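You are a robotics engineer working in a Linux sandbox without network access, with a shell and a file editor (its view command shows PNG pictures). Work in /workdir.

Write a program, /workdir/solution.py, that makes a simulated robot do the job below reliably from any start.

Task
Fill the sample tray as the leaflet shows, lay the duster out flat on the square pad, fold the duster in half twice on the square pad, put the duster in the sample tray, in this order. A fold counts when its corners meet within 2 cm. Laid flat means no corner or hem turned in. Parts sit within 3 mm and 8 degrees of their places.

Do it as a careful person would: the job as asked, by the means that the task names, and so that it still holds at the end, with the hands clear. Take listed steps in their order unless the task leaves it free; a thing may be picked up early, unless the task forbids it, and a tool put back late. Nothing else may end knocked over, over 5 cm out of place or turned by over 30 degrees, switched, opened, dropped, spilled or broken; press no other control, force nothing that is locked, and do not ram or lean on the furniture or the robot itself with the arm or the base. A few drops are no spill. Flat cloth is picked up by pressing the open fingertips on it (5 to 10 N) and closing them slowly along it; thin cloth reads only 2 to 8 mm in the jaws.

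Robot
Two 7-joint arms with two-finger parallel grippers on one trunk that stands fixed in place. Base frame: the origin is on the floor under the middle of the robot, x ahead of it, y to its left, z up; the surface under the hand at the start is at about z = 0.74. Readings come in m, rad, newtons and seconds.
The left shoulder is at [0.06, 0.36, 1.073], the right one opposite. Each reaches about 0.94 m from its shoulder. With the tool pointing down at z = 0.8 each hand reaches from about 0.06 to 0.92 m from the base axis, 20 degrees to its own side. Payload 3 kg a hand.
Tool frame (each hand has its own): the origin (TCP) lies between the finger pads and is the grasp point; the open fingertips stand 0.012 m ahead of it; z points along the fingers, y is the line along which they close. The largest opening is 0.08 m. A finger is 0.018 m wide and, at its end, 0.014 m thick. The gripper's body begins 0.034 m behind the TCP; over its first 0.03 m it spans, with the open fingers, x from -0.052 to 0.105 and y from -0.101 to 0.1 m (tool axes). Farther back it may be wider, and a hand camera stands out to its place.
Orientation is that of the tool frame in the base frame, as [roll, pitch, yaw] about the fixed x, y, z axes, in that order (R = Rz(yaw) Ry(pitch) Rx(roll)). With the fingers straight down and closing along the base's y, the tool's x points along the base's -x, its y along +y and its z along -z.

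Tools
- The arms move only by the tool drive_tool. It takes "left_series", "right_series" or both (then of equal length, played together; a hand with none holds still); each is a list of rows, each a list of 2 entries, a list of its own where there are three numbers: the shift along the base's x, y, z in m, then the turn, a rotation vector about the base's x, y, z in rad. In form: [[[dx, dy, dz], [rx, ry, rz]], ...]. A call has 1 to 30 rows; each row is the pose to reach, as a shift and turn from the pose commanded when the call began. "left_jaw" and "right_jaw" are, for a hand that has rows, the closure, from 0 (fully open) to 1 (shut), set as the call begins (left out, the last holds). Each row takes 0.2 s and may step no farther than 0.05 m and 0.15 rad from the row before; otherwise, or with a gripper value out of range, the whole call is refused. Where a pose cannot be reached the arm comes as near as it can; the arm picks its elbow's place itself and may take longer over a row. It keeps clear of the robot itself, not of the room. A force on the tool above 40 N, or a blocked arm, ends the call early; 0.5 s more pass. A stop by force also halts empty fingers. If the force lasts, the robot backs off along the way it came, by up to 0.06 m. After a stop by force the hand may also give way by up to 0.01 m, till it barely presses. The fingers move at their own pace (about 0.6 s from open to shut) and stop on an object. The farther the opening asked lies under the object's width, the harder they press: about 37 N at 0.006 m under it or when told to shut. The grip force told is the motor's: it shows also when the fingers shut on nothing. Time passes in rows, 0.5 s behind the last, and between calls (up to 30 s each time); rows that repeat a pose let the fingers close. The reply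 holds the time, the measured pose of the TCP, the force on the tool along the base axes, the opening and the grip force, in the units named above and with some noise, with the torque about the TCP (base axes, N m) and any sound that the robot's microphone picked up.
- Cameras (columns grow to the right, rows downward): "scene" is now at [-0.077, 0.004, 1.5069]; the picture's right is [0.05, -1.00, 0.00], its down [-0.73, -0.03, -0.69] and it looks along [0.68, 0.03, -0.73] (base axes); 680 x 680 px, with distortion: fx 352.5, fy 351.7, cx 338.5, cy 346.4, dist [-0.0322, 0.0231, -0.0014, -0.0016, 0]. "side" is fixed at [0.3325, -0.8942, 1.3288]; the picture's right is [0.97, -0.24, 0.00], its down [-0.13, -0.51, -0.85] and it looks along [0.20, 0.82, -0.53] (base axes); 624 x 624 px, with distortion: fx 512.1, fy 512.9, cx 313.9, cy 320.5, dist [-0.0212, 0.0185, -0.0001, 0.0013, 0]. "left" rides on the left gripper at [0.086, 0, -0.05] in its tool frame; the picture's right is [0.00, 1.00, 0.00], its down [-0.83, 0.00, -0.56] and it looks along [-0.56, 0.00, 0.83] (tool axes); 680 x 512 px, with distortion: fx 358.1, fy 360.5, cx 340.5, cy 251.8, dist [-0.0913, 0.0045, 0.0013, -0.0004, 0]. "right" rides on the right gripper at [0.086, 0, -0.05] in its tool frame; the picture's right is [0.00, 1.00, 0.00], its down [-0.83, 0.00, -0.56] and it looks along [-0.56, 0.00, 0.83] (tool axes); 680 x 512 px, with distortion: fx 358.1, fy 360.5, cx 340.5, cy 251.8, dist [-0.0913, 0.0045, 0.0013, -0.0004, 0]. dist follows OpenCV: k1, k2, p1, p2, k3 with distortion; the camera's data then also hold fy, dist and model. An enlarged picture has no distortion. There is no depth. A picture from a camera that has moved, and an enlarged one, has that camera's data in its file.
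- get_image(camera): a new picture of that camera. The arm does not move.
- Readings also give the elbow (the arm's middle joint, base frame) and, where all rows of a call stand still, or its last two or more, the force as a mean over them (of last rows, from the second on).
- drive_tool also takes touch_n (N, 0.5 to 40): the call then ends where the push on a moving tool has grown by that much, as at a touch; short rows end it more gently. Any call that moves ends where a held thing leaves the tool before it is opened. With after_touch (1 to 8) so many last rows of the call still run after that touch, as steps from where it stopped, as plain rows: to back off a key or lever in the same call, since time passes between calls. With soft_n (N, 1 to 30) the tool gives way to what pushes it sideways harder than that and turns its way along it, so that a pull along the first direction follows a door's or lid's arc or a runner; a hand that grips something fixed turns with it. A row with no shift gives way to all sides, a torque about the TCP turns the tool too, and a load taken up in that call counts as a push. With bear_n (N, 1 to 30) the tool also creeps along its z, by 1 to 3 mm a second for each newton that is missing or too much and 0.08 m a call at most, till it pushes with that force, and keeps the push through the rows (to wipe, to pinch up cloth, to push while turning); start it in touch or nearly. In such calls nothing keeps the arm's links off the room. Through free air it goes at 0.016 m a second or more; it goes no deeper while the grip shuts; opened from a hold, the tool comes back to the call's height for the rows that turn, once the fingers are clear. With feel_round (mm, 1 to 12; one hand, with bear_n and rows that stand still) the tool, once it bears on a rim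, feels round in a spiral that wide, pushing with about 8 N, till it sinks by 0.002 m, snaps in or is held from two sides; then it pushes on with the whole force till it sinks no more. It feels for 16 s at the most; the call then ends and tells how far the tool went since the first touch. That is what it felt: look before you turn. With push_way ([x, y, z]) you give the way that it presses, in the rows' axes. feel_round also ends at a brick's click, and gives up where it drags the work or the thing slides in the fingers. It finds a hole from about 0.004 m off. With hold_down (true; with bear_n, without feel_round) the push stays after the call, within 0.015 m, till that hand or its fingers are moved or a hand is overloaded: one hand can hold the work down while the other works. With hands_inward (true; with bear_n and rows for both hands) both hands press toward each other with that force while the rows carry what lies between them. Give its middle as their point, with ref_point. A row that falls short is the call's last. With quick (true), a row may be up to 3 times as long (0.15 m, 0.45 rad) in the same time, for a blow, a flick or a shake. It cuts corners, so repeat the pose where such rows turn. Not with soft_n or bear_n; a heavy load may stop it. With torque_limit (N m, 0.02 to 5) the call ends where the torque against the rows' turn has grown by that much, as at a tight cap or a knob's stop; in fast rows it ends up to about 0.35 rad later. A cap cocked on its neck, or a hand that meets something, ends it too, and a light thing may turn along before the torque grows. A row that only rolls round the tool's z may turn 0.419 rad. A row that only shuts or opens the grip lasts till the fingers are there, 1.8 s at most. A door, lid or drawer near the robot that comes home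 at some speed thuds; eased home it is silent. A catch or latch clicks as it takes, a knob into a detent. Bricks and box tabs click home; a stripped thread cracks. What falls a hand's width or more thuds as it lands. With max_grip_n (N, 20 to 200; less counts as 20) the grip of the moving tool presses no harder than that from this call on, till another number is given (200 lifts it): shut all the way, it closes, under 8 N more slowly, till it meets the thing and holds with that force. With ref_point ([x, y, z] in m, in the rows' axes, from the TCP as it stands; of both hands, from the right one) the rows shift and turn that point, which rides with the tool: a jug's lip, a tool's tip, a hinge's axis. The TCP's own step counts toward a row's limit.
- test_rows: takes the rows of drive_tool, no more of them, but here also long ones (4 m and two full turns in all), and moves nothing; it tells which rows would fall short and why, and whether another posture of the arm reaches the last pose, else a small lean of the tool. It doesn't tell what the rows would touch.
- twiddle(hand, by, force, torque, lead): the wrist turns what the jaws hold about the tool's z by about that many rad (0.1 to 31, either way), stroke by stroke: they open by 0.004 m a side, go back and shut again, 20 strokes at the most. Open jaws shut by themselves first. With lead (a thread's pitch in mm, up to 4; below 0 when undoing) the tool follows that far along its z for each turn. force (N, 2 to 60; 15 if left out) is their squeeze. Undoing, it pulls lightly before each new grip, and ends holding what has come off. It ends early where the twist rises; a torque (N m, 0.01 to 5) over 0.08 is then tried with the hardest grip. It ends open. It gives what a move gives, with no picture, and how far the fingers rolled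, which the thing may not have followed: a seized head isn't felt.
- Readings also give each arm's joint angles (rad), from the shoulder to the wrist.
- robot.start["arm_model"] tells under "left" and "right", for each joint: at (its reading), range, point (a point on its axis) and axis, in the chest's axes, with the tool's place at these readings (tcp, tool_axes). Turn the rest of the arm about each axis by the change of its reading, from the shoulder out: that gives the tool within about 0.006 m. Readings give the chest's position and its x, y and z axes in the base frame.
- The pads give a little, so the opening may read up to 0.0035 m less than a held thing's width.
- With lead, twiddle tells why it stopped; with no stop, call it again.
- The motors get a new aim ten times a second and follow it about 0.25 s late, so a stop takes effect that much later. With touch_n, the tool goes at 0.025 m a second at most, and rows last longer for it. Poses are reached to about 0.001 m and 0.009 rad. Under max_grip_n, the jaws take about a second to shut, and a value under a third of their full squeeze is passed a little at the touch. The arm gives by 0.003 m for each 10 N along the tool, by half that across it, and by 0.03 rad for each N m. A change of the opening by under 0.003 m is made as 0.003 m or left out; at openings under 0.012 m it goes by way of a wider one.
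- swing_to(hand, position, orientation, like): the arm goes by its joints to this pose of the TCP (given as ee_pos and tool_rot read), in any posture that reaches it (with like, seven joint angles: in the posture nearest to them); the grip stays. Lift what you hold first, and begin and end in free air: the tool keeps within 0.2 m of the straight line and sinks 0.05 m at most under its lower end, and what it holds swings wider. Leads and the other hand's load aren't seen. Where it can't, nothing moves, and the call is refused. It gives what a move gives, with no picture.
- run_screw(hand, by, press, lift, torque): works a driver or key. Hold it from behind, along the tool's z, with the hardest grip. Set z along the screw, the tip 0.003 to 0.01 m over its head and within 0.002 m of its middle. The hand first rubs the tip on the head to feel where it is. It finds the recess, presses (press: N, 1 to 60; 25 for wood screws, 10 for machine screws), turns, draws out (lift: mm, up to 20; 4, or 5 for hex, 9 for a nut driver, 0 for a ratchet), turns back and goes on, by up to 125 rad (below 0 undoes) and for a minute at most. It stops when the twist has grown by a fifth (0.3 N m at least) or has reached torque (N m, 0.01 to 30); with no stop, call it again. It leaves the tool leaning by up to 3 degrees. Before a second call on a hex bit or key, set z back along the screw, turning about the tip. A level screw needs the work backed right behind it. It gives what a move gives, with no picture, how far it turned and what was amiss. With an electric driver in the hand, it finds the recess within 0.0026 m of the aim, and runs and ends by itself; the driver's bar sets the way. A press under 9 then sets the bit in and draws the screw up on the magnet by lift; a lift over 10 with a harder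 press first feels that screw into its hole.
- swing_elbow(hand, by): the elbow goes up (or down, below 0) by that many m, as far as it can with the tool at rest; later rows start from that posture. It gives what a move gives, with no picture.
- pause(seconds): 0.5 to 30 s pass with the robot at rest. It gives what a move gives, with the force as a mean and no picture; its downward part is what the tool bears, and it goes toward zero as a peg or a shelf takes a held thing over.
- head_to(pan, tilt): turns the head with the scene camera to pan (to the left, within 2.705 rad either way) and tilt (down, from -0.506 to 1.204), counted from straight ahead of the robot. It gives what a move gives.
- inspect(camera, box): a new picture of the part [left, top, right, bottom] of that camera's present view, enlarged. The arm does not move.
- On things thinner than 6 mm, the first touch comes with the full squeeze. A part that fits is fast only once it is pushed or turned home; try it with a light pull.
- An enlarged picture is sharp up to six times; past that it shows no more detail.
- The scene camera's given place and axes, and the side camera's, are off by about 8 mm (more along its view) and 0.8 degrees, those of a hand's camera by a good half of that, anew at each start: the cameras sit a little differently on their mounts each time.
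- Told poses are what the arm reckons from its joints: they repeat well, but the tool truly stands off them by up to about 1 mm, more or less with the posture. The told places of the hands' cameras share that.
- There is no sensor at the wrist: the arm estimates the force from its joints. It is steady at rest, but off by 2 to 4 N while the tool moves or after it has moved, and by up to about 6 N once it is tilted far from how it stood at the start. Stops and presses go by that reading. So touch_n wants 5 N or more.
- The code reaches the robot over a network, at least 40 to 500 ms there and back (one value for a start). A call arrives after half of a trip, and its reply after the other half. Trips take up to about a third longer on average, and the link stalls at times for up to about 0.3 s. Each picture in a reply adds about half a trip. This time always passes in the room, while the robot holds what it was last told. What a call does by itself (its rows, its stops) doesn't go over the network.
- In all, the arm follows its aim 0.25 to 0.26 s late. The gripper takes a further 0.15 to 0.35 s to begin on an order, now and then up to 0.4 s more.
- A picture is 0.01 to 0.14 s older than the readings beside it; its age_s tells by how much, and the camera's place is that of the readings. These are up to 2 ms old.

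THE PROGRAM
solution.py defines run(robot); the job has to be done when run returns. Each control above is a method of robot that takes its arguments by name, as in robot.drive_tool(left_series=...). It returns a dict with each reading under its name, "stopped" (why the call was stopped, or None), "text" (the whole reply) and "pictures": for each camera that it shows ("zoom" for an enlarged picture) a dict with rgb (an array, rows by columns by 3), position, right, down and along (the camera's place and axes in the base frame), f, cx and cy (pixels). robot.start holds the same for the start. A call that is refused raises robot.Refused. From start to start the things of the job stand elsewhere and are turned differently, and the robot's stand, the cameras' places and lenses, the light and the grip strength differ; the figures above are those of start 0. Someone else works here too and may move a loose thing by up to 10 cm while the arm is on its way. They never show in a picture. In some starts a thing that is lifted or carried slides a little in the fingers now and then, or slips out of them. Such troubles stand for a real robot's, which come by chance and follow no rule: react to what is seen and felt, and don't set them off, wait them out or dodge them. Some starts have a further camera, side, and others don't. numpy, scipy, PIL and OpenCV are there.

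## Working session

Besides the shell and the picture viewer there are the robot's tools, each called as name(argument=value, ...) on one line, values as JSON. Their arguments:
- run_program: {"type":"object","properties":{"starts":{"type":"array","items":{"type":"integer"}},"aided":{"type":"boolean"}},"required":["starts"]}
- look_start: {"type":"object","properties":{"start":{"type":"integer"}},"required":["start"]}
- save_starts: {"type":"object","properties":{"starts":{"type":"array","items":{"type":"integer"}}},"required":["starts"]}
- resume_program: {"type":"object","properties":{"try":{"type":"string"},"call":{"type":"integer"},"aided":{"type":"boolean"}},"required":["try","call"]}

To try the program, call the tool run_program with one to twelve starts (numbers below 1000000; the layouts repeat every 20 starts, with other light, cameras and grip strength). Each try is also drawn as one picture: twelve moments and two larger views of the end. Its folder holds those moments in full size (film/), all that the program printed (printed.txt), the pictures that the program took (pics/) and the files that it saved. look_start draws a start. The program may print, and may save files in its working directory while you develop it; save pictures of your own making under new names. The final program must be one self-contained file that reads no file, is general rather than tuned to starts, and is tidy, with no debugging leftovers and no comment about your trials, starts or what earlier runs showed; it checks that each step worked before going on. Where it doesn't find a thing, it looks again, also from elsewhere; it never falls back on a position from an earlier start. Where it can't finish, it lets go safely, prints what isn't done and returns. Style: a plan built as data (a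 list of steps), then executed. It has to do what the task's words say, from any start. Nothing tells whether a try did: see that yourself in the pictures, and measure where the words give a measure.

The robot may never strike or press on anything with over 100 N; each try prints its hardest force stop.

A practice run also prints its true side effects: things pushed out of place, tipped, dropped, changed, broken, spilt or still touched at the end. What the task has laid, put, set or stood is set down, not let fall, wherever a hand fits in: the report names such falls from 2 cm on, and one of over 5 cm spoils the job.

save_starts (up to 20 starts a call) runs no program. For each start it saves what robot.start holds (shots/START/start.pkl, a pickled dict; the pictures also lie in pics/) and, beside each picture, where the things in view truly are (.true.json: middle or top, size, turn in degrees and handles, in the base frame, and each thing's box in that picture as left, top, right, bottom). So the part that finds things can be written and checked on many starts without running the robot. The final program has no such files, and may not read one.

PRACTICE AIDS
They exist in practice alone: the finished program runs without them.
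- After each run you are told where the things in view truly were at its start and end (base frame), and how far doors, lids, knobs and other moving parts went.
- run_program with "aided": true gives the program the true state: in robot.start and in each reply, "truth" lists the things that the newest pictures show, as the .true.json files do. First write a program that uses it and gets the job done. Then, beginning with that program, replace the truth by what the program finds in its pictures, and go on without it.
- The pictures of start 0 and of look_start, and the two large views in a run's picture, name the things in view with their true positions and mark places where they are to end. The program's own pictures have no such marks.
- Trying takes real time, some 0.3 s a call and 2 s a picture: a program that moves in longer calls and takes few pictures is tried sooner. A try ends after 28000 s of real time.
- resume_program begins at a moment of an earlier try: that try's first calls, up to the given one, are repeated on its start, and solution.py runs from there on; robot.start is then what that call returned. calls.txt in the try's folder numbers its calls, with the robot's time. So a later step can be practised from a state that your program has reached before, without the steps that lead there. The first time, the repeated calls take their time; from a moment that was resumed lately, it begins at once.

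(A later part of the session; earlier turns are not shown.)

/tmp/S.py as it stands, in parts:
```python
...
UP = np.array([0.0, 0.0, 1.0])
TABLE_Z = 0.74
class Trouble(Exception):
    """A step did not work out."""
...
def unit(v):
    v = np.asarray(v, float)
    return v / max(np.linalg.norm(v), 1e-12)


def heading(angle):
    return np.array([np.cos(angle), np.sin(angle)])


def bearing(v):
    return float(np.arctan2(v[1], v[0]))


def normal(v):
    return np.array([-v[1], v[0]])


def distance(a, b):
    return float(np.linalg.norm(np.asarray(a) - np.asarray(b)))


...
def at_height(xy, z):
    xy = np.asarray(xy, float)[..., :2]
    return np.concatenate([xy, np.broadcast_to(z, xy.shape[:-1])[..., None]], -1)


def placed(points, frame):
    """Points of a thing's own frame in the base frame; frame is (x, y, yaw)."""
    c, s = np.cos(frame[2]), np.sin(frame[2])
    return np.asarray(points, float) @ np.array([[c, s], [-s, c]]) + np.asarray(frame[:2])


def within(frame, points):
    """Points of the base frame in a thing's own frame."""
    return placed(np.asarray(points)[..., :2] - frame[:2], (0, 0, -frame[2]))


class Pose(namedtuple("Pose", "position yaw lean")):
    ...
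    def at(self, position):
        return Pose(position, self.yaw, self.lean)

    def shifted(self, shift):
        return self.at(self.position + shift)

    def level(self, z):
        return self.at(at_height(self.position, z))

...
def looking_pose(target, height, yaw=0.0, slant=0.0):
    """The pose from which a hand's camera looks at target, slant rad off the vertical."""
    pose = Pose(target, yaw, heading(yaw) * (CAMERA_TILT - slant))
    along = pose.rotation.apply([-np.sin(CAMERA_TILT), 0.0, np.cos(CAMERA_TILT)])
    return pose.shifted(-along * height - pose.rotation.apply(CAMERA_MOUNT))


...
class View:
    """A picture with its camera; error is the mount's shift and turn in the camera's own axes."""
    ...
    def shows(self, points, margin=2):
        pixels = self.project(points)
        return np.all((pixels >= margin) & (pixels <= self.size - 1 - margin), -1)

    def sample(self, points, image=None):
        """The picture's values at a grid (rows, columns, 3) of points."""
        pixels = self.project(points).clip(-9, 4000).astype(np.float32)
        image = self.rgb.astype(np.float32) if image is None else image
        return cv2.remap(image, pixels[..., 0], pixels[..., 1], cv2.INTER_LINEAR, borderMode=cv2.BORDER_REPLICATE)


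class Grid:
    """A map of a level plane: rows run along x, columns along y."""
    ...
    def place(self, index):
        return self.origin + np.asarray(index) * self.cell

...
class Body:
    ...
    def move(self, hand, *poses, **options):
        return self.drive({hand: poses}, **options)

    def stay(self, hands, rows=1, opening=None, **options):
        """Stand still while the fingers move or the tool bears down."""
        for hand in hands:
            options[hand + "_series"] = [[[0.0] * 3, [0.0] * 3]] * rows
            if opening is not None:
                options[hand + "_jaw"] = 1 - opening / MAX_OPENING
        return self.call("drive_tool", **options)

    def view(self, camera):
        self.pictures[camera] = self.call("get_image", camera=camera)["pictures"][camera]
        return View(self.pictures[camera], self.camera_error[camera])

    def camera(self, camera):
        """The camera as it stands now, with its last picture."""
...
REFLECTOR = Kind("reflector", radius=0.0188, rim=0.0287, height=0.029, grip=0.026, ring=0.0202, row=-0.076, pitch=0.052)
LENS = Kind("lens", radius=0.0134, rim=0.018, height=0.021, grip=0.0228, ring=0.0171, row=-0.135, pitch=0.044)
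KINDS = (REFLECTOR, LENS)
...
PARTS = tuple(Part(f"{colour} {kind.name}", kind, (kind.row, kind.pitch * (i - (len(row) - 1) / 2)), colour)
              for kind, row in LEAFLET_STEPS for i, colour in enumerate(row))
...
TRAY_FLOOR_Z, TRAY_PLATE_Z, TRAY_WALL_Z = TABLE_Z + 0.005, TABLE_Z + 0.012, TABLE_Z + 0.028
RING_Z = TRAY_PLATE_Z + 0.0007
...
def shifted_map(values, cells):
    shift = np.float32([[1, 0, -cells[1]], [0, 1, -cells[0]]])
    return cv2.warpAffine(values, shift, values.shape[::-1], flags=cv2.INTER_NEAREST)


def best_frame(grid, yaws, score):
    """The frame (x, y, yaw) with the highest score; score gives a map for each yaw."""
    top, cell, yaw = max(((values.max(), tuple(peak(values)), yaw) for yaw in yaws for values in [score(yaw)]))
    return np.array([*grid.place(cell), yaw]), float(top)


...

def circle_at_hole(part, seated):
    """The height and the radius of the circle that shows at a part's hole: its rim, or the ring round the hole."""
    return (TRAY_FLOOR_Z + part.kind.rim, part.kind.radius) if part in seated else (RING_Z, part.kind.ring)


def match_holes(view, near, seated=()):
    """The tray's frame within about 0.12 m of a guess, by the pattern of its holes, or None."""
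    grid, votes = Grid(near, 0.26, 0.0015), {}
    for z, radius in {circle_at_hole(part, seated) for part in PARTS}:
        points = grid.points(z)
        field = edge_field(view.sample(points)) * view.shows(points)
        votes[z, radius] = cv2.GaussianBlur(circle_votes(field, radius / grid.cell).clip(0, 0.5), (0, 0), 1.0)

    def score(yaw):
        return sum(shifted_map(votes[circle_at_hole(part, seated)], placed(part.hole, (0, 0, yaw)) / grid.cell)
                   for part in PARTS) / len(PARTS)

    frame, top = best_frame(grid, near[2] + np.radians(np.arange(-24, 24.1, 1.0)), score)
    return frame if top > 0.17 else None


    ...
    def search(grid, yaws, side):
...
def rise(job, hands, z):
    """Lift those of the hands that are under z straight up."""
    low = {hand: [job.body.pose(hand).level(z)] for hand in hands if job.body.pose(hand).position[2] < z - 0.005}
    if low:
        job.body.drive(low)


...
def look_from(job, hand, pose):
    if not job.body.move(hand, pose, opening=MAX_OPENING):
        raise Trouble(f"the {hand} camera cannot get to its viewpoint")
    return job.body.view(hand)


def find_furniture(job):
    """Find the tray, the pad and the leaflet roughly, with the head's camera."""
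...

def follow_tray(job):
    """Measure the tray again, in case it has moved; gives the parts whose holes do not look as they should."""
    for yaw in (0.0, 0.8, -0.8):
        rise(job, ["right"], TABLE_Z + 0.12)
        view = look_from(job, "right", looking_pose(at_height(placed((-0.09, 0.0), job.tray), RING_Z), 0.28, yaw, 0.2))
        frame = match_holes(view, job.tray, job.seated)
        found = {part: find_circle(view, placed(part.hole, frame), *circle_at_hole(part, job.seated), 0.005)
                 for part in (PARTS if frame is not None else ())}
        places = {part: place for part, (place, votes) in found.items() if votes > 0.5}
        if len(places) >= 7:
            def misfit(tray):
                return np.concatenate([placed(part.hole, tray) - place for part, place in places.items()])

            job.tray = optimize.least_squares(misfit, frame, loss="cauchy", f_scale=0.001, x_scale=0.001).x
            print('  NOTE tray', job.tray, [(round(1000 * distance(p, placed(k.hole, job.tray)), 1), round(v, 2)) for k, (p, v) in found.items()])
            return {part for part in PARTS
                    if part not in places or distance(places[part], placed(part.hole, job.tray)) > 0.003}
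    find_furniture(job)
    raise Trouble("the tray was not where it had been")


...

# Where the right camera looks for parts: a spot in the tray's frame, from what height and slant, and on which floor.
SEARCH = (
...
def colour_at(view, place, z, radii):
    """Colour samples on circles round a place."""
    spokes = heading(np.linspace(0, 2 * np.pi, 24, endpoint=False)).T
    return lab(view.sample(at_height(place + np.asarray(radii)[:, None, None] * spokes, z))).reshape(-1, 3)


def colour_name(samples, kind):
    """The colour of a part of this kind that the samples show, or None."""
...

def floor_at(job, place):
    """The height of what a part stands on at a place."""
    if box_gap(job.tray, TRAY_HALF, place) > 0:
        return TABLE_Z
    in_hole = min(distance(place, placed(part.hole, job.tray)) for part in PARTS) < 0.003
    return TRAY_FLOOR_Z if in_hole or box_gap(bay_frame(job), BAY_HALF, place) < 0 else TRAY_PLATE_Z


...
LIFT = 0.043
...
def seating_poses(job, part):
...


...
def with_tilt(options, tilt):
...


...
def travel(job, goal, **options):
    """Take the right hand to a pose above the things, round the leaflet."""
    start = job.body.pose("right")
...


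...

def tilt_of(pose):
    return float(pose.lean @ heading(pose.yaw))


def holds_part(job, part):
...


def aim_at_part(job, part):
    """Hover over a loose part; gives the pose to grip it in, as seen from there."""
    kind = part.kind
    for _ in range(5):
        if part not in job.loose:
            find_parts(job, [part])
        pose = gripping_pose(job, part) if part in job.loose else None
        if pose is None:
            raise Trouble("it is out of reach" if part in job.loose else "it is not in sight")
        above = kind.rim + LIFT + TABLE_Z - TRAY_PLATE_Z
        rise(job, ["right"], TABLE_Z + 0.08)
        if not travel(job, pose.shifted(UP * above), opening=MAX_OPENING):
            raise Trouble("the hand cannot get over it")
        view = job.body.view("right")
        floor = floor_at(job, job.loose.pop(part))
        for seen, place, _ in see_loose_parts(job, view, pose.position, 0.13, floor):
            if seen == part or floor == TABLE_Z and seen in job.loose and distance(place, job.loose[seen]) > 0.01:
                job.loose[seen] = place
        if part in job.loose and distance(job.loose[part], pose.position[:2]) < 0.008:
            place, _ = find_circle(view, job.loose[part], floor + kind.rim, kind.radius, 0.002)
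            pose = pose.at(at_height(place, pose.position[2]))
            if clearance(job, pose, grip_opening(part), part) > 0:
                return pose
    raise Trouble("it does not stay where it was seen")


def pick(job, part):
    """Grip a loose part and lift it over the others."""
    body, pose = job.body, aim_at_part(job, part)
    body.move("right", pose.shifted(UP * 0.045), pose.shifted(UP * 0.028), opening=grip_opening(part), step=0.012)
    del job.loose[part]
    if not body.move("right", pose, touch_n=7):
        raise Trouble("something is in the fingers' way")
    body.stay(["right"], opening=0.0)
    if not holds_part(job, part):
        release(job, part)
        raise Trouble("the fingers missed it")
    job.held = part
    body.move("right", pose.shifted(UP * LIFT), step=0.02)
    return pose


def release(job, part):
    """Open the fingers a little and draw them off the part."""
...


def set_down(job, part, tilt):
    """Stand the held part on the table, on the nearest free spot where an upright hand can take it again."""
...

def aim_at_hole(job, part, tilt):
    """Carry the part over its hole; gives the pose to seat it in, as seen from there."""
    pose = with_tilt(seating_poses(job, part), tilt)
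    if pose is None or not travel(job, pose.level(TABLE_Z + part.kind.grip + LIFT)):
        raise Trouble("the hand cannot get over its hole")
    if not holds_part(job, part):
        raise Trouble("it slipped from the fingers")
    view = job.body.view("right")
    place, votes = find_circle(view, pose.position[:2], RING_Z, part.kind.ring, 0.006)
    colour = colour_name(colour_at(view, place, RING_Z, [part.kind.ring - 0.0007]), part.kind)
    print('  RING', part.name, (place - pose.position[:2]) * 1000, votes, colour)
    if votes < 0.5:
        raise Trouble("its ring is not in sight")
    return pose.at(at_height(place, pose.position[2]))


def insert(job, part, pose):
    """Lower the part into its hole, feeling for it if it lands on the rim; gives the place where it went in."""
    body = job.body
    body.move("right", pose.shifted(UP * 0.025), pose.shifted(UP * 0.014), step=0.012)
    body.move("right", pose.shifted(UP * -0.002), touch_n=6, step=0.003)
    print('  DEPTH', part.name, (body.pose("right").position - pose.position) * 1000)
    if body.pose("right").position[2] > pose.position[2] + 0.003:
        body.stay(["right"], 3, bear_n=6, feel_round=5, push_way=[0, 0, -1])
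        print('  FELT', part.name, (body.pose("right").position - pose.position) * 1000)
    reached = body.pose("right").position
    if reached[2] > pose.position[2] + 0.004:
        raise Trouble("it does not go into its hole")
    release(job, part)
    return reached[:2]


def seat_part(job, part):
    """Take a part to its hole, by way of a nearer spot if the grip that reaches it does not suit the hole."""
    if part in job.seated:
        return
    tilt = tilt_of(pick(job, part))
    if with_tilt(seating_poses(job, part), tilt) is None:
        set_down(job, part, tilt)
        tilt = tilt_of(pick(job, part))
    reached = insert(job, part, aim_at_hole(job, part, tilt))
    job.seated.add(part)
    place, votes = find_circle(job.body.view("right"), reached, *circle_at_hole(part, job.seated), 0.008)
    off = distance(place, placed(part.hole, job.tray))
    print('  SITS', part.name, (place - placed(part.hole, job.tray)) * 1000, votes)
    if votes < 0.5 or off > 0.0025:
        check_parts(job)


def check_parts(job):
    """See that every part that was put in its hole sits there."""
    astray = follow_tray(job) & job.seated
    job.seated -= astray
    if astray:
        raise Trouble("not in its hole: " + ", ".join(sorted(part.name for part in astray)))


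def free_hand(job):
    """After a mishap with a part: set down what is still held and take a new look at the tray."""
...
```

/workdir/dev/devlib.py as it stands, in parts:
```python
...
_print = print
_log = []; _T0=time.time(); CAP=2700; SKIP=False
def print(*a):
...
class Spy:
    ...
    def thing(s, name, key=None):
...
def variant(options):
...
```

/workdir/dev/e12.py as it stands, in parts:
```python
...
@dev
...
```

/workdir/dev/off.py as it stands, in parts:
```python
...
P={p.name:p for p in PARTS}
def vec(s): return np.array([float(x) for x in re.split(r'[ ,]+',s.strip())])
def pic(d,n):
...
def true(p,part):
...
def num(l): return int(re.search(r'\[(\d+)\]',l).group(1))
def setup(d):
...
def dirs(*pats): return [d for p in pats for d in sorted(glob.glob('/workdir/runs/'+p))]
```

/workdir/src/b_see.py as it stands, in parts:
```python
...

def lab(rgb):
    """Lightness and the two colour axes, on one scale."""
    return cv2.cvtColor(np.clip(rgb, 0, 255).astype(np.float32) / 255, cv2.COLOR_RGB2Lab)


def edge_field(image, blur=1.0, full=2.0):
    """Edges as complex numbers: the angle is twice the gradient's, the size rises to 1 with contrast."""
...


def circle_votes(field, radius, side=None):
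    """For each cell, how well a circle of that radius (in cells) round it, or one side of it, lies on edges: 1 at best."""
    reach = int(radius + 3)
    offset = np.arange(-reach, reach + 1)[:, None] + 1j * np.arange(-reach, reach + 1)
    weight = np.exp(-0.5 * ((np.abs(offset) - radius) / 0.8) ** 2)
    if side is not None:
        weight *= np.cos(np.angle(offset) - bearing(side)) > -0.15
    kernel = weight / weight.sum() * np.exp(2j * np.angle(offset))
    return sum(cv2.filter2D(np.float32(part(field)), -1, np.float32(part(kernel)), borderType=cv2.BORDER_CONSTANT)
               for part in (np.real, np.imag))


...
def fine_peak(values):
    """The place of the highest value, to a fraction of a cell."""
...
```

```bash
cd /workdir; cat src/h_fold.py; cat dev/off.py; cat dev/t8.py dev/t9.py; cat dev/rel.py dev/mk.sh dev/rs.sh
```

```text
# ---------------------------------------------------------------- folding the duster

# margin: from a corner to the pinch, along the edge; dip: of the outer finger; flap: from the hand to the edge once
# that is unrolled; pucker: how far the pinch draws the corner in; top: the height of the folded cloth.
Fold = namedtuple("Fold", "pinch margin dip lean high flap pucker top")
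FIRST_FOLD = Fold(Pinch(0.036, 0.011, 7, 0.0008), margin=0.045, dip=0.0, lean=0.2, high=0.004, flap=0.016, pucker=0.003, top=PAD_Z + 0.005)
SECOND_FOLD = Fold(Pinch(0.046, 0.016, 11, 0.0025), margin=0.06, dip=0.05, lean=0.6, high=0.015, flap=0.022, pucker=0.006, top=PAD_Z + 0.010)
STRIP = np.array([DUSTER_SIDE / 2, DUSTER_SIDE])
PACKET = np.array([DUSTER_SIDE / 2, DUSTER_SIDE / 2])


def measures(shape, size, slack=0.013):
    """Whether the outline is that of neatly stacked layers of this length and width."""
    over = 2 * shape.half - size
    return over.max() < slack and over.min() > -0.012 and shape.spread * DUSTER_SIDE ** 2 > 0.9 * size.prod()


def skimming(hand, pose, opening, z):
    """The pose, leaned into reach, with its lowest fingertip at height z."""
    pose = eased(hand, pose.level(z + FINGERTIP)) or pose
    return pose.shifted(UP * (z - (pose.position + pose.rotation.apply(hand_points(opening)))[:, 2].min()))


def arc(start, end, height, parts):
    """Stations along an arch between two poses of each hand."""
    return [{hand: start[hand].toward(end[hand], (part + (1 - np.cos(np.pi * part)) / 2) / 2)
             .shifted(UP * height * np.sin(np.pi * part)) for hand in start} for part in parts]


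def corner_ahead(job, hand, expected, way):
    """The duster's corner that lies near an expected place and points this way, as a hand's camera shows it."""
    grid = Grid(expected, 0.035, 0.001)
    cloth = grid.place(np.argwhere(orange_patch(job.body.view(hand), grid, CLOTH_Z + 0.002)))
    corner = cloth[np.argmax(cloth @ way)] if len(cloth) else None
    if corner is None or np.abs(corner - expected).max() > 0.032:
        raise Trouble("the resting corners are not where they were")
    print('  AHEAD', hand, ((corner - expected) * 1000).round(), corner)
    job.body.robot.cloth('ahead')
    return corner


def fold_over(job, shape, routes, fold):
    """Carry an edge over onto the opposite one; routes gives each hand the tip it moves and the tip that is to meet."""
    body, tips = job.body, np.array([tip.place for tip in shape.tips])
    ahead = unit(sum(tips[last] - tips[first] for first, last in routes.values()))
    sides = {hand: normal(ahead) * np.sign(normal(ahead) @ (shape.middle - tips[first]))
             for hand, (first, _) in routes.items()}
    yaws = {hand: nearest_angle(bearing(sides[hand]), easy_yaw(hand, shape.middle)) for hand in routes}

    def beside(hand, corner, back, inward, lean=0.0):
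        return Pose(at_height(corner - ahead * back + sides[hand] * inward, PRESS_Z + 0.002), yaws[hand], ahead * lean)

    def over(corners, back, high, lean=0.0):
        return {hand: skimming(hand, beside(hand, corner, back, fold.margin - fold.pucker, lean), 0.03, fold.top + high)
                for hand, corner in corners.items()}

    grips = {hand: beside(hand, tips[first], 0.0, fold.margin) for hand, (first, _) in routes.items()}
    grips = {hand: pose.at(at_height(shape.edge_at(pose.position[:2], ahead) + ahead * fold.pinch.inset, pose.position[2]))
             for hand, pose in grips.items()}
    pinch(job, {hand: pose._replace(lean=-ahead * fold.dip) for hand, pose in grips.items()}, fold.pinch)
    body.robot.cloth('pinched')
    start = {hand: body.pose(hand) for hand in routes}
    resting = {hand: tips[last] - ahead * fold.pinch.opening / 3 for hand, (_, last) in routes.items()}
    carry(job, arc(start, over(resting, fold.flap, fold.high), 0.075 - fold.high / 2, np.arange(1, 7) / 10), settle=1)
    resting = {hand: corner_ahead(job, hand, corner, ahead - sides[hand]) for hand, corner in resting.items()}
    carry(job, arc(start, over(resting, fold.flap, fold.high, fold.lean), 0.075 - fold.high / 2, np.arange(7, 11) / 10), settle=1)
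    body.stay(routes, 2, opening=0.03)
    body.robot.cloth('opened')
    body.drive(by_hand([over(resting, fold.flap - 0.012, 0.002), over(resting, -0.02, 0.002)]), step=0.008)
    body.robot.cloth('swept')
    press(job, {hand: skimming(hand, beside(hand, corner, 0.022, 0.028), 0.0, fold.top + 0.002)
                for hand, corner in resting.items()}, 0.0, 8, dict.fromkeys(routes, ahead * 0.03))
    rise(job, routes, HOVER_Z + 0.02)


def fold_once(job):
    """Fold the near half onto the far one, with both hands."""
    fold_over(job, job.duster, {"right": (0, 1), "left": (3, 2)}, FIRST_FOLD)
    shape = look_at_duster(job, job.pad[:2])
    if not (measures(shape, STRIP) and on_pad(job, shape)):
        raise Trouble("the corners do not meet")


def fold_twice(job):
    """Fold the right half of the strip onto the left one, so that the second fold faces the tray."""
    park(job, "right")
    fold_over(job, job.duster, {"left": (1, 2)}, SECOND_FOLD)
    shape = look_at_duster(job, job.pad[:2])
    if not (measures(shape, PACKET) and on_pad(job, shape)):
        raise Trouble("the corners do not meet")


# ---------------------------------------------------------------- putting the duster away

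PACKET_PINCH = Pinch(opening=0.046, inset=0.016, force=9, least=0.0025)
PACKET_ASKEW = 0.4


def look_in_bay(job):
    """The duster's outline in the tray's bay, seen from above by the right camera."""
    clear_hands(job)
    bay = bay_frame(job)
    view = look_from(job, "right", looking_pose(at_height(bay, TABLE_Z), 0.3, 0.0, 0.15))
    shape = duster_shape(view, bay, 0.25, TRAY_FLOOR_Z + 0.012)
    job.body.robot.seen(shape)
    if shape is None or box_gap(bay, BAY_HALF, shape.middle) > -0.03:
        raise Trouble("it is not in the bay")
    job.duster = shape
    return shape


def stow(job):
    """Take the packet where its two folds meet, so that no layer can slide, and draw it over the wall into the bay."""
    body, shape = job.body, job.duster
    park(job, "left")
    inward = heading(shape.frame[2] + np.pi / 2 - PACKET_ASKEW)
    place = shape.edge_at(placed(0.012 - shape.half, shape.frame), inward) + inward * PACKET_PINCH.inset
    start = Pose(at_height(place, PRESS_Z + 0.003), shape.frame[2] - PACKET_ASKEW, -inward * 0.05)
    end = Pose(at_height(placed((-0.035, -0.055), bay_frame(job)), TRAY_FLOOR_Z + 0.02), job.tray[2] - PACKET_ASKEW - 0.25)
    stations = [start.toward(end, part).level(TABLE_Z + high).shifted([aside, 0, 0])._replace(lean=-inward * lean)
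                for part, high, aside, lean in ((0.08, 0.065, 0, 0.3), (0.8, 0.065, 0.03, 0.3), (0.93, 0.04, 0.015, 0.2))]
    pinch(job, {"right": start}, PACKET_PINCH)
    body.robot.cloth('pinched')
    carry(job, [{"right": station} for station in stations + [end]], step=0.02)
    body.robot.cloth('carried')
    body.stay(["right"], 3, opening=0.04)


def in_bay(job, shape):
    return box_gap(bay_frame(job), BAY_HALF, shape.points).max() < -0.002


def settle(job):
    """Draw the packet clear of the bay's walls and press its loose corners down."""
    shape = look_in_bay(job)
    for _ in range(3):
        if not in_bay(job, shape):
            press(job, {"right": Pose(at_height(shape.frame, PRESS_Z + 0.012), shape.frame[2])}, 0.07, 5)
            drag(job, {"right": Pose(at_height(bay_frame(job), PRESS_Z), job.tray[2])}, 5)
            shape = look_in_bay(job)
    out = heading(shape.frame[2] + np.pi / 2)
    pose = Pose(at_height(placed(shape.half - [0.04, 0.025], shape.frame), PRESS_Z + 0.012), bearing(out))
    if box_gap(bay_frame(job), BAY_HALF, pose.position) < -0.04:
        press(job, {"right": pose}, 0.04, 9, {"right": out * 0.03})
        shape = look_in_bay(job)
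    if not (in_bay(job, shape) and measures(shape, PACKET, 0.03)):
        raise Trouble("it does not lie folded in the bay")
import sys,re,glob,pickle,os; sys.path.insert(0,'/tmp')
from S import *
np.set_printoptions(precision=2,suppress=True,linewidth=200)
P={p.name:p for p in PARTS}
def vec(s): return np.array([float(x) for x in re.split(r'[ ,]+',s.strip())])
def pic(d,n):
    p=pickle.load(open(f'{d}/p{n:03d}.pkl','rb')); p['rgb']=cv2.imdecode(p['rgb'],1); return p
def true(p,part):
    return next((t for t in p['truth'] if t['name']==part.name.replace('copper','brown').replace(' ',' sample ')),None)
def num(l): return int(re.search(r'\[(\d+)\]',l).group(1))
def setup(d):
    L=open(d+'/log.txt').read().split('\n'); f='/tmp/cal_'+os.path.basename(d)
    if not os.path.exists(f):
        ps=[pic(d,num(l)) for l in L if "get_image {'camera': 'right'}" in l][:4]
        t=next(t for t in ps[0]['truth'] if t['name']=='sample tray' and 'centre' in t); fr=np.array([*t['centre'][:2],0.])
        pickle.dump(calibrate([(p,m) for p in ps for m in [see_rings(View(p),fr)] if len(m)>=4],fr,RING_Z),open(f,'wb'))
    return (L,*pickle.load(open(f,'rb')))
def dirs(*pats): return [d for p in pats for d in sorted(glob.glob('/workdir/runs/'+p))]
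from off import *
R={}; B=[]
for d in dirs('053*','055*'):
    L,E,tray=setup(d); rows=[]
    for i,l in enumerate(L):
        if 'check the filled' in l: break
        if l.startswith('  RING'):
            part=P[' '.join(l.split()[1:3])]; k=part.kind
            p=pic(d,num(L[i-1])); v=View(p,E); tcp=vec(re.search(r'Rx\d+ \[([^\]]*)\]',L[i-2]).group(1)); t=true(p,part)
            dep=[vec(re.search(r'\[([^\]]*)\]',m).group(1)) for m in L[i+1:i+7] if m.startswith(('  DEPTH','  FELT'))]
            w=unit(tcp[:2]-v.position[:2]); z=tcp[2]+k.rim-k.grip
            fits=[(*find_circle(v,tcp[:2],z-s,k.radius,0.002),s) for s in np.arange(-2,10)*.001]
            c,votes,s=max(fits,key=lambda f:f[1]); a=(c-tcp[:2])@w*1000; lat=(c-tcp[:2])@normal(w)*1000
            slide=s*1000-a/1.7
            rows.append((part,slide,lat,votes,dep,w,s,a,t and (tcp[2]-k.grip+k.height/2-t['centre'][2])*1000,t and t['tilt']))
    lat=np.array([r[2] for r in rows]); fl=[(r[2],-r[4][1][:2]@normal(r[5])) for r in rows if len(r[4])>1]
    print(d[-11:],'lat %.1f±%.1f'%(lat.mean(),lat.std()),'felt lat',np.round(np.mean([f[1] for f in fl]),1) if fl else '','slide %.1f±%.1f'%(np.median([r[1] for r in rows]),np.std([r[1] for r in rows])),'minv %.2f'%min(r[3] for r in rows),
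       *['\n    %s slide %.1f (s%.0f a%.1f) true %.1f tilt %d depth %s'%(r[0].name,r[1],r[6]*1000,r[7],r[8],r[9],[q[2] for q in r[4]]) for r in rows if abs(r[1])>2.2 or r[8]>1.7])
from off import *
from collections import Counter
C={}; ims=[]
for d in dirs('053*','055*'):
    L,E,tray=setup(d); got=False
    for i,l in enumerate(L):
        if l.startswith('  RING black') and 'get_image' in L[i-7] and len(ims)<8 and not got:
            part=P['black reflector']; k=part.kind; p=pic(d,num(L[i-7])); v=View(p,E); t=np.array(true(p,part)['centre'][:2]); got=True
            g=Grid(t,0.03,0.0004); im=np.uint8(np.clip(v.sample(g.points(TABLE_Z+k.rim))*1.6,0,255))[...,::-1].copy()
            for a in np.arange(0,6.28,.4): im[int(round(75+47*np.sin(a))),int(round(75+47*np.cos(a)))]=(0,0,255)
            ims.append(im)
        if l.startswith('  SITS') or l.startswith('  NOTE tray'):
            p=pic(d,num(L[i-1])); v=View(p,E)
            for part in [P[' '.join(l.split()[1:3])]] if 'SITS' in l else PARTS:
                t=true(p,part); hole=placed(part.hole,tray); there=bool(t and distance(t['centre'][:2],hole)<.008)
                if t:
                    s=colour_at(v,hole,TRAY_PLATE_Z,[0,.002,.004]); e=C.setdefault((part.name,'near' if 'SITS' in l else 'far',there),[]); e.append((colour_name(s,part.kind),np.median(s[:,0])))
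for k,c in sorted(C.items(),key=str):
    n=Counter(x[0] for x in c)
    if set(n)!={k[0].split()[0]} and k[2] or not k[2] and k[0].split()[0] in n: print(k,dict(n),np.percentile([x[1] for x in c],[0,100]))
cv2.imwrite('../view/a.png',np.hstack(ims))
import sys,re,glob,os,numpy as np
# rel.py run...: corner offsets (mm) once folding starts. F flat, S strip (pair offsets), P packet (offsets from the mean); ABS=1 adds raw corners
for d in sys.argv[1:]:
  for d in sorted(glob.glob('/workdir/runs/'+d)):
    L=open(d+'/log.txt').read().split('\n'); on=any('NOTE variant' in l for l in L); prev=None; print('==',d.split('/')[-1],*[l[13:].split(' /')[0] for l in L if 'NOTE variant' in l])
    for l in L:
        if l.startswith('STEP'):
            if ('fold_once' in l or re.match(r'STEP fold the duster in half \d',l)) and prev: print('  flat',l.split()[-1],prev)
            if 'STEP lay' in l: on=False
            on=on or 'fold' in l
        if on and ('TROUBLE' in l or 'Could not' in l or 'passed its limit' in l or 'Error' in l or 'AHEAD' in l or l.startswith('  NOTE')): print('  ',l.strip()[:70], 'STOP' if 'limit' in l else '')
        if l.strip().startswith('TRUE'):
            c=np.array(eval(l[l.index('[['):]))*1000; tag=l.split()[1] if l.split()[1]!='open' else ''
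            if tag and os.environ.get('Q'): continue
            z=c[:,2]-740; D=np.linalg.norm(c[:,None]-c[None],axis=-1); H=np.linalg.norm(c[:,None,:2]-c[None,:,:2],axis=-1)
            if H.max()<120: s=f'P h{H.max():.0f} d{D.max():.0f} '+' '.join('(%d,%d,%d)'%(*(c[i,:2]-c[:,:2].mean(0)).round(),round(z[i])) for i in range(4))
            elif H.max()<320:
                j=1 if H[0,1]<H[0,3] else 3; k=4-j
                s='S '+' '.join('(%d,%d,z%d/%d)'%(*(c[a,:2]-c[b,:2]).round(),round(z[a]),round(z[b])) for a,b in ((0,j),(k,2)))+f' len {H[0,k]:.0f},{H[j,2]:.0f}'
            else: s='F sides '+' '.join('%.0f'%H[i,(i+1)%4] for i in range(4))+f' diag {H[0,2]:.0f} {H[1,3]:.0f} z '+' '.join('%.0f'%q for q in z)
            if os.environ.get('ABS'): s=s[:9 if s[0]=='P' else 1]+' '+' '.join('(%d,%d,%d)'%(*c[i,:2].round(),round(z[i])) for i in range(4))
            prev=s
            if on: print('  ',tag,s)
#!/bin/bash
cat "$@" > /workdir/solution.py
#!/bin/bash
# rs.sh "run_dirs" experiment.py
cd /workdir; rm -rf /tmp/var; mkdir -p /tmp/var; chmod 777 /tmp/var; python dev/ctx.py $1 > /tmp/ctx.py; cat src/*.py dev/devlib.py dev/xlib.py /tmp/ctx.py $2 > solution.py; python -c "import solution"; date +%T
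```

```bash
cd /workdir; python - <<'EOF'
import re
def sub(f,a,b,n=1):
    s=open(f).read(); assert a in s,(f,a); open(f,'w').write(s.replace(a,b,n))
def fn(f,name,new):
    s=open(f).read(); m=re.search(r'^def '+name+r'\(.*?(?=^\n\n|\Z)',s,re.S|re.M); assert m,name
    open(f,'w').write(s[:m.start()]+new.strip('\n')+'\n'+s[m.end():] if new else s[:m.start()]+s[m.end()+2:])
open('dev/ed.py','w').write('''import re
def sub(f,a,b,n=1):
    f='/workdir/src/'+f; s=open(f).read(); assert a in s,(f,a); open(f,'w').write(s.replace(a,b,n))
def fn(f,name,new):
    f='/workdir/src/'+f; s=open(f).read(); m=re.search(r'^def '+name+r'\\(.*?(?=^\\n\\n|\\Z)',s,re.S|re.M); assert m,name
    open(f,'w').write(s[:m.start()]+new.strip('\\n')+'\\n'+s[m.end():] if new else s[:m.start()]+s[m.end()+2:])
''')
EOF
cd dev; python - <<'EOF'
from ed import *
fn('b_see.py','circle_votes','''
def circle_votes(field, radius, facing=(0, 0)):
    """For each cell, how well a circle round it (or its half that faces a way) lies on edges: 1 at best."""
    reach = int(radius + 3)
    offset = np.arange(-reach, reach + 1)[:, None] + 1j * np.arange(-reach, reach + 1)
    weight = np.exp(-0.5 * ((np.abs(offset) - radius) / 0.8) ** 2)
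    if np.any(facing):
        weight *= np.cos(np.angle(offset) - bearing(facing)) > -0.15
    kernel = weight / weight.sum() * np.exp(2j * np.angle(offset))
    return sum(cv2.filter2D(np.float32(part(field)), -1, np.float32(part(kernel)), borderType=cv2.BORDER_CONSTANT)
               for part in (np.real, np.imag))
''')
fn('b_see.py','find_circle','''
def find_circle(view, near, z, radius, reach, half=WHOLE, cell=0.0004):
    """The middle of the best circle of that radius within reach of a place, and its votes."""
    grid = Grid(near, reach + radius + 4 * cell, cell)
    points = grid.points(z)
    field = edge_field(view.sample(points), full=1.2) * view.shows(points)
    votes = circle_votes(field, radius / cell, half * (near[:2] - view.position[:2]))
    votes[np.linalg.norm(points[..., :2] - near[:2], axis=-1) > reach] = 0
    return grid.place(fine_peak(votes)), float(votes.max())
''')
sub('b_see.py','def lab(rgb):','''# The part of a circle that counts, as seen from the camera.
NEAR_HALF, WHOLE, FAR_HALF = -1, 0, 1


def lab(rgb):''')
fn('c_things.py','circle_at_hole','')
fn('c_things.py','match_holes','''
def match_holes(view, near, half=WHOLE):
    """The tray's frame within about 0.12 m of a guess, by the pattern of its rings, or None."""
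    grid = Grid(near, 0.26, 0.0015)
    points = grid.points(RING_Z)
    field = edge_field(view.sample(points)) * view.shows(points)
    facing = half * (placed((REFLECTOR.row, 0.0), near) - view.position[:2])
    votes = {kind: cv2.GaussianBlur(circle_votes(field, kind.ring / grid.cell, facing).clip(0, 0.5), (0, 0), 1.0)
             for kind in KINDS}

    def score(yaw):
        return sum(shifted_map(votes[part.kind], placed(part.hole, (0, 0, yaw)) / grid.cell)
                   for part in PARTS) / len(PARTS)

    frame, top = best_frame(grid, near[2] + np.radians(np.arange(-24, 24.1, 1.0)), score)
    return frame if top > 0.17 else None
''')
EOF
cat ../src/*.py > /tmp/S.py
cat > t10.py <<'EOF'
from off import *
for d in dirs('055*'):
    L,E,tray=setup(d); idx=[i for i,l in enumerate(L) if l.startswith('  NOTE tray')]
    for i in idx[:1]+idx[-1:]:
        p=pic(d,num(L[i-1])); v=View(p,E); t=next(t for t in p['truth'] if t['name']=='sample tray' and 'centre' in t)
        fr=match_holes(v,tray+[.02,-.03,.05],NEAR_HALF)
        if fr is None: print(d[-11:],'none'); continue
        f={q:find_circle(v,placed(q.hole,fr),RING_Z,q.kind.ring,0.005,NEAR_HALF) for q in PARTS}
        print(d[-7:],((fr-tray)*1000).round(),' '.join('%.1f/%d'%(1000*distance(a,placed(q.hole,tray)),100*b) for q,(a,b) in f.items()))
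EOF
python t10.py
```

```text
start41 [ 0. -1. -2.] 0.2/90 0.2/96 0.3/59 0.4/95 0.3/93 0.2/95 0.2/96 0.2/96 0.4/97 0.4/98 0.3/97
start41 [ 0. -1. -2.] 0.2/88 0.1/95 0.4/58 0.2/95 0.2/92 0.2/95 0.1/96 0.0/96 0.2/97 0.3/98 0.2/97
start42 [ 0.  1. -2.] 0.1/92 0.1/97 3.4/71 0.0/97 0.0/95 0.2/96 0.2/97 0.1/97 0.1/98 0.1/99 0.0/98
start42 [ 0.  1. -2.] 0.1/92 0.1/97 3.4/71 0.0/97 0.0/95 0.2/96 0.2/97 0.1/97 0.1/98 0.1/99 0.0/98
start43 [ 3. -1. 15.] 7.4/93 0.3/95 6.1/75 0.3/94 0.4/92 0.9/96 0.1/97 0.2/97 0.4/97 0.4/98 0.3/97
start43 [ 0. -1. -2.] 0.4/87 0.5/95 4.7/59 0.6/94 0.6/92 0.3/95 0.3/96 0.3/95 0.5/96 0.5/98 0.4/97
start44 [  0.  -2. -20.] 2.3/88 2.3/94 1.2/77 1.5/98 1.3/95 2.3/96 2.1/97 1.8/97 1.6/97 1.3/98 1.1/98
start44 [-1. -1. -2.] 2.3/87 2.3/94 1.5/54 1.5/94 1.2/90 2.4/94 2.2/96 1.9/95 1.6/96 1.4/98 1.1/97
start46 [  0.  -2. -20.] 0.3/92 0.2/95 4.4/68 0.3/96 0.3/95 0.1/97 0.2/97 0.2/98 0.2/98 0.3/99 0.2/98
start46 [  0.  -2. -20.] 1.1/92 0.9/96 1.1/68 0.8/96 0.7/95 0.9/97 0.9/97 0.9/97 0.9/98 0.9/99 0.9/98
start47 [ 0. -1. -2.] 0.2/90 0.1/97 0.3/67 0.2/96 0.3/95 0.1/96 0.1/97 0.2/97 0.3/98 0.3/99 0.3/98
start47 [ 0.  1. -2.] 0.3/91 0.2/97 4.3/70 0.1/96 0.0/95 0.2/97 0.2/97 0.1/97 0.1/98 0.2/99 0.1/98
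start49 [ 0. -1. -2.] 0.2/87 0.1/95 0.5/56 0.3/95 0.2/91 0.1/95 0.2/96 0.0/96 0.2/97 0.3/98 0.2/97
start49 [ 0. -1. -2.] 0.7/86 0.4/94 0.8/58 0.4/94 0.4/91 0.4/95 0.4/96 0.4/96 0.4/96 0.5/98 0.4/97
start50 [ 0. -2. -2.] 0.2/91 0.2/96 0.1/57 0.3/98 0.3/97 0.3/97 0.4/98 0.3/97 0.2/98 0.2/99 0.3/98
start50 [  2.  -2. -20.] 0.0/90 0.1/96 0.2/80 2.7/69 0.2/97 0.1/97 0.2/98 0.1/97 0.2/97 0.4/97 0.2/98
start51 [ 0.  1. -2.] 0.2/89 0.4/95 4.7/66 0.4/95 0.4/92 0.3/96 0.4/96 0.3/96 0.3/97 0.3/99 0.3/98
start51 [ -1.  -2. -20.] 1.1/89 1.2/95 0.9/61 1.2/95 1.2/93 1.1/95 1.1/96 1.1/96 1.0/97 1.0/98 1.0/97
start53 [ 0. -1. -2.] 0.3/91 0.2/96 0.3/62 0.4/96 0.3/93 0.2/96 0.1/97 0.1/97 0.4/97 0.4/98 0.2/97
start53 [ 0. -1. -2.] 0.2/90 0.3/96 4.5/68 0.3/96 0.3/93 0.2/96 0.4/97 0.3/97 0.2/98 0.2/98 0.2/97
start55 [  2.  -2. -20.] 0.2/90 0.1/90 0.5/81 0.1/98 0.1/97 0.1/97 0.2/97 0.0/97 0.2/98 0.2/99 0.1/98
start55 [  2.  -2. -20.] 0.3/90 0.6/90 0.1/81 0.4/98 0.3/97 0.4/97 0.6/97 0.4/97 0.4/98 0.3/99 0.4/98
start57 [ 0. -1. -2.] 1.0/92 1.1/97 0.9/85 1.3/98 1.4/97 0.9/98 1.0/97 1.1/98 1.1/98 1.3/99 1.4/98
start57 [-1. -1. -2.] 0.6/91 0.9/96 0.9/66 1.2/96 1.4/95 0.5/97 0.7/97 0.9/97 1.0/97 1.2/98 1.4/98
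```

```bash
cd /workdir/dev; python - <<'EOF'
from ed import *
fn('d_survey.py','follow_tray','''
def follow_tray(job):
    """Measure the tray again by its rings, in case it has moved; gives the view."""
    for yaw in (0.0, 0.8, -0.8):
        rise(job, ["right"], TABLE_Z + 0.12)
        view = look_from(job, "right", looking_pose(at_height(placed((-0.1, 0.0), job.tray), RING_Z), 0.26, yaw, 0.3))
        frame = match_holes(view, job.tray, NEAR_HALF)
        found = {part: find_circle(view, placed(part.hole, frame), RING_Z, part.kind.ring, 0.005, NEAR_HALF)
                 for part in (PARTS if frame is not None else ())}
        rings = {part: place for part, (place, votes) in found.items() if votes > 0.75}
        if len(rings) >= 7:
            def misfit(tray):
                return np.concatenate([placed(part.hole, tray) - place for part, place in rings.items()])

            job.tray = optimize.least_squares(misfit, frame, loss="cauchy", f_scale=0.0005, x_scale=0.001).x
            print('  NOTE tray', job.tray, [(round(1000 * distance(p, placed(k.hole, job.tray)), 1), round(v, 2)) for k, (p, v) in found.items()])
            return view
    find_furniture(job)
    raise Trouble("the tray was not where it had been")
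''')
sub('e_parts.py','''def floor_at(job, place):''','''def find_rim(view, part, near, z, reach):
    """The middle of a part's rim by its far half, which stands out against what lies behind; and its votes."""
    radius = part.kind.radius - (BLACK_RIM if part.colour == "black" else 0.0)
    return find_circle(view, near, z, radius, reach, FAR_HALF)


def see_held(view, part, tcp):
    """How far the held part seems to stand aside of the tool, and how far it has slid down in the fingers."""
    z = tcp[2] + part.kind.rim - part.kind.grip
    place, _, slide = max(((*find_rim(view, part, tcp[:2], z - slide, 0.002), slide)
                           for slide in np.arange(-0.002, 0.0095, 0.001)), key=lambda fit: fit[1])
    sight = tcp[:2] - view.position[:2]
    beyond, aside = within((*tcp[:2], bearing(sight)), place)
    return normal(unit(sight)) * aside, slide - beyond * (view.position[2] - z + slide) / np.linalg.norm(sight)


def sits(job, view, part):
    """Whether the view shows a part in its hole."""
    hole = placed(part.hole, job.tray)
    if part.kind == LENS:
        return colour_name(colour_at(view, hole, TRAY_PLATE_Z, (0.0, 0.002, 0.004)), LENS) == part.colour
    place, votes = find_circle(view, hole, TRAY_FLOOR_Z + part.kind.rim, part.kind.radius, 0.008)
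    print('  SITS', part.name, (place - hole) * 1000, votes)
    return votes > 0.5 and distance(place, hole) < 0.003


def floor_at(job, place):''')
sub('e_parts.py','''# Where the right camera looks''','''# The black reflector's rim is as grey as the table, so its edge shows this much farther in.
BLACK_RIM = 0.0015

# Where the right camera looks''')
sub('e_parts.py','place, _ = find_circle(view, job.loose[part], floor + kind.rim, kind.radius, 0.002)','place, _ = find_rim(view, part, job.loose[part], floor + kind.rim, 0.003)')
sub('e_parts.py','''    body.move("right", pose.shifted(UP * LIFT), step=0.02)
    return pose
''','''    body.move("right", pose.shifted(UP * LIFT), step=0.02)
    if not holds_part(job, part):
        raise Trouble("it slipped from the fingers")
    return pose
''')
fn('e_parts.py','aim_at_hole','''
def aim_at_hole(job, part, tilt):
    """Carry the part over its hole; gives the pose in which it will be seated, as seen from there."""
    pose = with_tilt(seating_poses(job, part), tilt)
    if pose is None or not travel(job, pose.level(TABLE_Z + part.kind.grip + LIFT)):
        raise Trouble("the hand cannot get over its hole")
    view = job.body.view("right")
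    if not holds_part(job, part):
        raise Trouble("it slipped from the fingers")
    ring, votes = find_circle(view, pose.position[:2], RING_Z, part.kind.ring, 0.006)
    aside, slide = see_held(view, part, job.body.pose("right").position)
    print('  RING', part.name, (ring - pose.position[:2]) * 1000, round(votes, 2), 'aside', aside * 1000, 'slide', round(slide * 1000, 1))
    if votes < 0.5:
        raise Trouble("its ring is not in sight")
    return pose.at(at_height(ring - aside, pose.position[2] + max(slide, 0.0)))
''')
fn('e_parts.py','insert','''
def insert(job, part, pose):
    """Lower the part into its hole; if it lands on the hole's edge, lift it and try again a little to the side."""
    body = job.body
    body.move("right", pose.shifted(UP * 0.025), step=0.012)
    for shift in PECKS:
        aim = pose.shifted(at_height(placed(shift, (0, 0, pose.yaw)), 0.0))
        body.move("right", aim.shifted(UP * (HOLE_DEPTH + 0.004)), step=0.012, settle=1)
        body.move("right", aim.shifted(UP * -0.003), touch_n=6, step=0.003)
        reached = body.pose("right")
        print('  DEPTH', part.name, (reached.position - pose.position) * 1000)
        if not holds_part(job, part):
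            break
        if reached.position[2] < pose.position[2] + HOLE_DEPTH / 2:
            return
        body.move("right", reached.shifted(UP * 0.004))
    raise Trouble("it does not go into its hole")
''')
sub('e_parts.py','''def tilt_of(pose):''','''HOLE_DEPTH = TRAY_PLATE_Z - TRAY_FLOOR_Z
PECKS = [np.zeros(2)] + [heading(turn * np.pi / 3 + start) * radius
                         for radius, start in ((0.0012, 0.0), (0.0023, np.pi / 6)) for turn in (0, 3, 1, 4, 2, 5)]


def tilt_of(pose):''')
fn('e_parts.py','seat_part','''
def seat_part(job, part):
    """Take a part to its hole, by way of a nearer spot if the grip that reaches it does not suit the hole."""
    if part in job.seated:
        return
    tilt = tilt_of(pick(job, part))
    if with_tilt(seating_poses(job, part), tilt) is None:
        set_down(job, part, tilt)
        tilt = tilt_of(pick(job, part))
    insert(job, part, aim_at_hole(job, part, tilt))
    release(job, part)
    job.seated.add(part)
    if not sits(job, job.body.view("right"), part):
        check_parts(job)
''')
fn('e_parts.py','check_parts','''
def check_parts(job):
    """See that every part that was put in its hole sits there."""
    view = follow_tray(job)
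    astray = {part for part in job.seated if not sits(job, view, part)}
    job.seated -= astray
    if astray:
        raise Trouble("not in its hole: " + ", ".join(sorted(part.name for part in astray)))
''')
EOF
cat ../src/*.py > /tmp/S.py
cat > t11.py <<'EOF'
from off import *
import S
S.print=lambda *a:None
class J: pass
for d in dirs('055*'):
    L,E,tray=setup(d); out=[]
    for i,l in enumerate(L):
        if l.startswith('  RING black'):
            part=P['black reflector']; k=part.kind
            if 'get_image' in L[i-7]:
                p=pic(d,num(L[i-7])); v=View(p,E); t=np.array(true(p,part)['centre'][:2]); c,vo=find_rim(v,part,t,TABLE_Z+k.rim,0.003)
                out.append(('pick',within((*t,bearing(t-v.position[:2])),c)*1000,round(vo,2)))
            p=pic(d,num(L[i-1])); v=View(p,E); tcp=vec(re.search(r'Rx\d+ \[([^\]]*)\]',L[i-2]).group(1))
            a,s=see_held(v,part,tcp); out.append(('held',a*1000,round(s*1000,1)))
            for h in (WHOLE,NEAR_HALF,FAR_HALF):
                c,vo=find_circle(v,placed(part.hole,tray),RING_Z,k.ring,0.006,h); out.append(((c-placed(part.hole,tray))*1000,round(vo,2)))
            break
    print(d[-7:],*out)
EOF
python t11.py | sed 's/array//g'
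```

```text
start41 ('pick', ([1.47, 0.45]), 0.94) ('held', ([-0.23,  0.01]), np.float64(-0.9)) (([-0.23, -0.2 ]), 0.8) (([-0.23,  0.15]), 0.87) (([-0.25, -0.53]), 0.79)
start42 ('pick', ([ 0.94, -0.02]), 0.96) ('held', ([-0.22, -0.  ]), np.float64(-0.4)) (([-0.2 , -0.31]), 0.77) (([-0.22, -0.  ]), 0.9) (([-0.16, -0.84]), 0.71)
start43 ('pick', ([-2.3,  1.3]), 0.95) ('held', ([-0.71, -0.  ]), np.float64(-1.3)) (([ 0.  , -0.76]), 0.76) (([-0.02, -0.43]), 0.86) (([ 0.01, -1.18]), 0.72)
start44 ('pick', ([0.76, 0.42]), 0.95) ('held', ([-0.05,  0.  ]), np.float64(-1.7)) (([-1.46, -0.43]), 0.74) (([-1.45, -0.11]), 0.83) (([-1.46, -0.69]), 0.7)
start46 ('pick', ([-0.45, -0.52]), 0.96) ('held', ([0.49, 0.02]), np.float64(0.9)) (([-0.15, -0.72]), 0.78) (([-0.18, -0.22]), 0.88) (([-0.13, -1.09]), 0.79)
start47 ('pick', ([-0.86, -0.83]), 0.97) ('held', ([1.02, 0.02]), np.float64(-0.7)) (([-0.07,  0.27]), 0.8) (([-0.05,  0.63]), 0.89) (([-0.1 , -0.08]), 0.78)
start49 ('pick', ([-0.38,  0.22]), 0.95) ('held', ([-0.22, -0.  ]), np.float64(-0.9)) (([ 0.03, -0.4 ]), 0.71) (([0.03, 0.31]), 0.79) (([ 0.03, -0.66]), 0.73)
start50 ('pick', ([-0.89, -1.48]), 0.95) ('held', ([0.69, 0.  ]), np.float64(-1.6)) (([-0.04,  0.18]), 0.83) (([-0.05,  0.4 ]), 0.87) (([-0.03,  0.03]), 0.8)
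start51 ('pick', ([-0.83,  1.58]), 0.96) ('held', ([-1.31,  0.03]), np.float64(-0.2)) (([-0.41, -0.5 ]), 0.81) (([-0.41, -0.2 ]), 0.87) (([-0.4 , -0.85]), 0.79)
start53 ('pick', ([-0.13,  0.32]), 0.97) ('held', ([-1.29,  0.05]), np.float64(-0.0)) (([ 0.05, -0.1 ]), 0.78) (([0.05, 0.18]), 0.86) (([ 0.03, -0.41]), 0.73)
start55
start57 ('pick', ([1.19, 1.92]), 0.96) ('held', ([-1.5, -0. ]), np.float64(-0.7)) (([-0.72,  2.2 ]), 0.71) (([-0.74,  2.29]), 0.91) (([-0.69,  1.99]), 0.55)
```

```bash
cd /workdir; sed -i 's/CAP=2700/CAP=4200/' dev/devlib.py
cat > dev/x13.py <<'EOF'
MODE=None
_aim=aim_at_hole
_rng=np.random.default_rng(int(time.time()*1000)%100000)
def aim_at_hole(job,part,tilt):
    pose=_aim(job,part,tilt)
    if MODE=='offset':
        o=heading(_rng.uniform(0,6.28))*_rng.uniform(0.0008,0.0024); print('  OFFSET',o*1000); pose=pose.shifted(at_height(o,0.0))
    return pose
_pick=pick; _dropped=set()
def pick(job,part):
    pose=_pick(job,part)
    if MODE=='drop' and part not in _dropped:
        _dropped.add(part); job.body.stay(['right'],3,opening=2*part.kind.radius+0.003); job.body.view('right')
        t=job.body.robot.thing(part.name.replace('copper','brown').replace(' ',' sample '))
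        print('  DROP',part.name,t and (t['tilt'],(np.array(t['centre'])-pose.position)*1000)); raise Trouble('dropped')
    return pose
EOF
cat > dev/x13b.py <<'EOF'
_run=run
def run(robot):
    global MODE
    MODE=variant(['offset','drop','offset','drop','offset']+[None]*7); _run(robot)
EOF
rm -rf /tmp/var; mkdir -p /tmp/var; chmod 777 /tmp/var; dev/mk.sh src/*.py dev/devlib.py dev/x13.py dev/e12.py dev/x13b.py; python -c "import solution"
```

```text
(no output)
```

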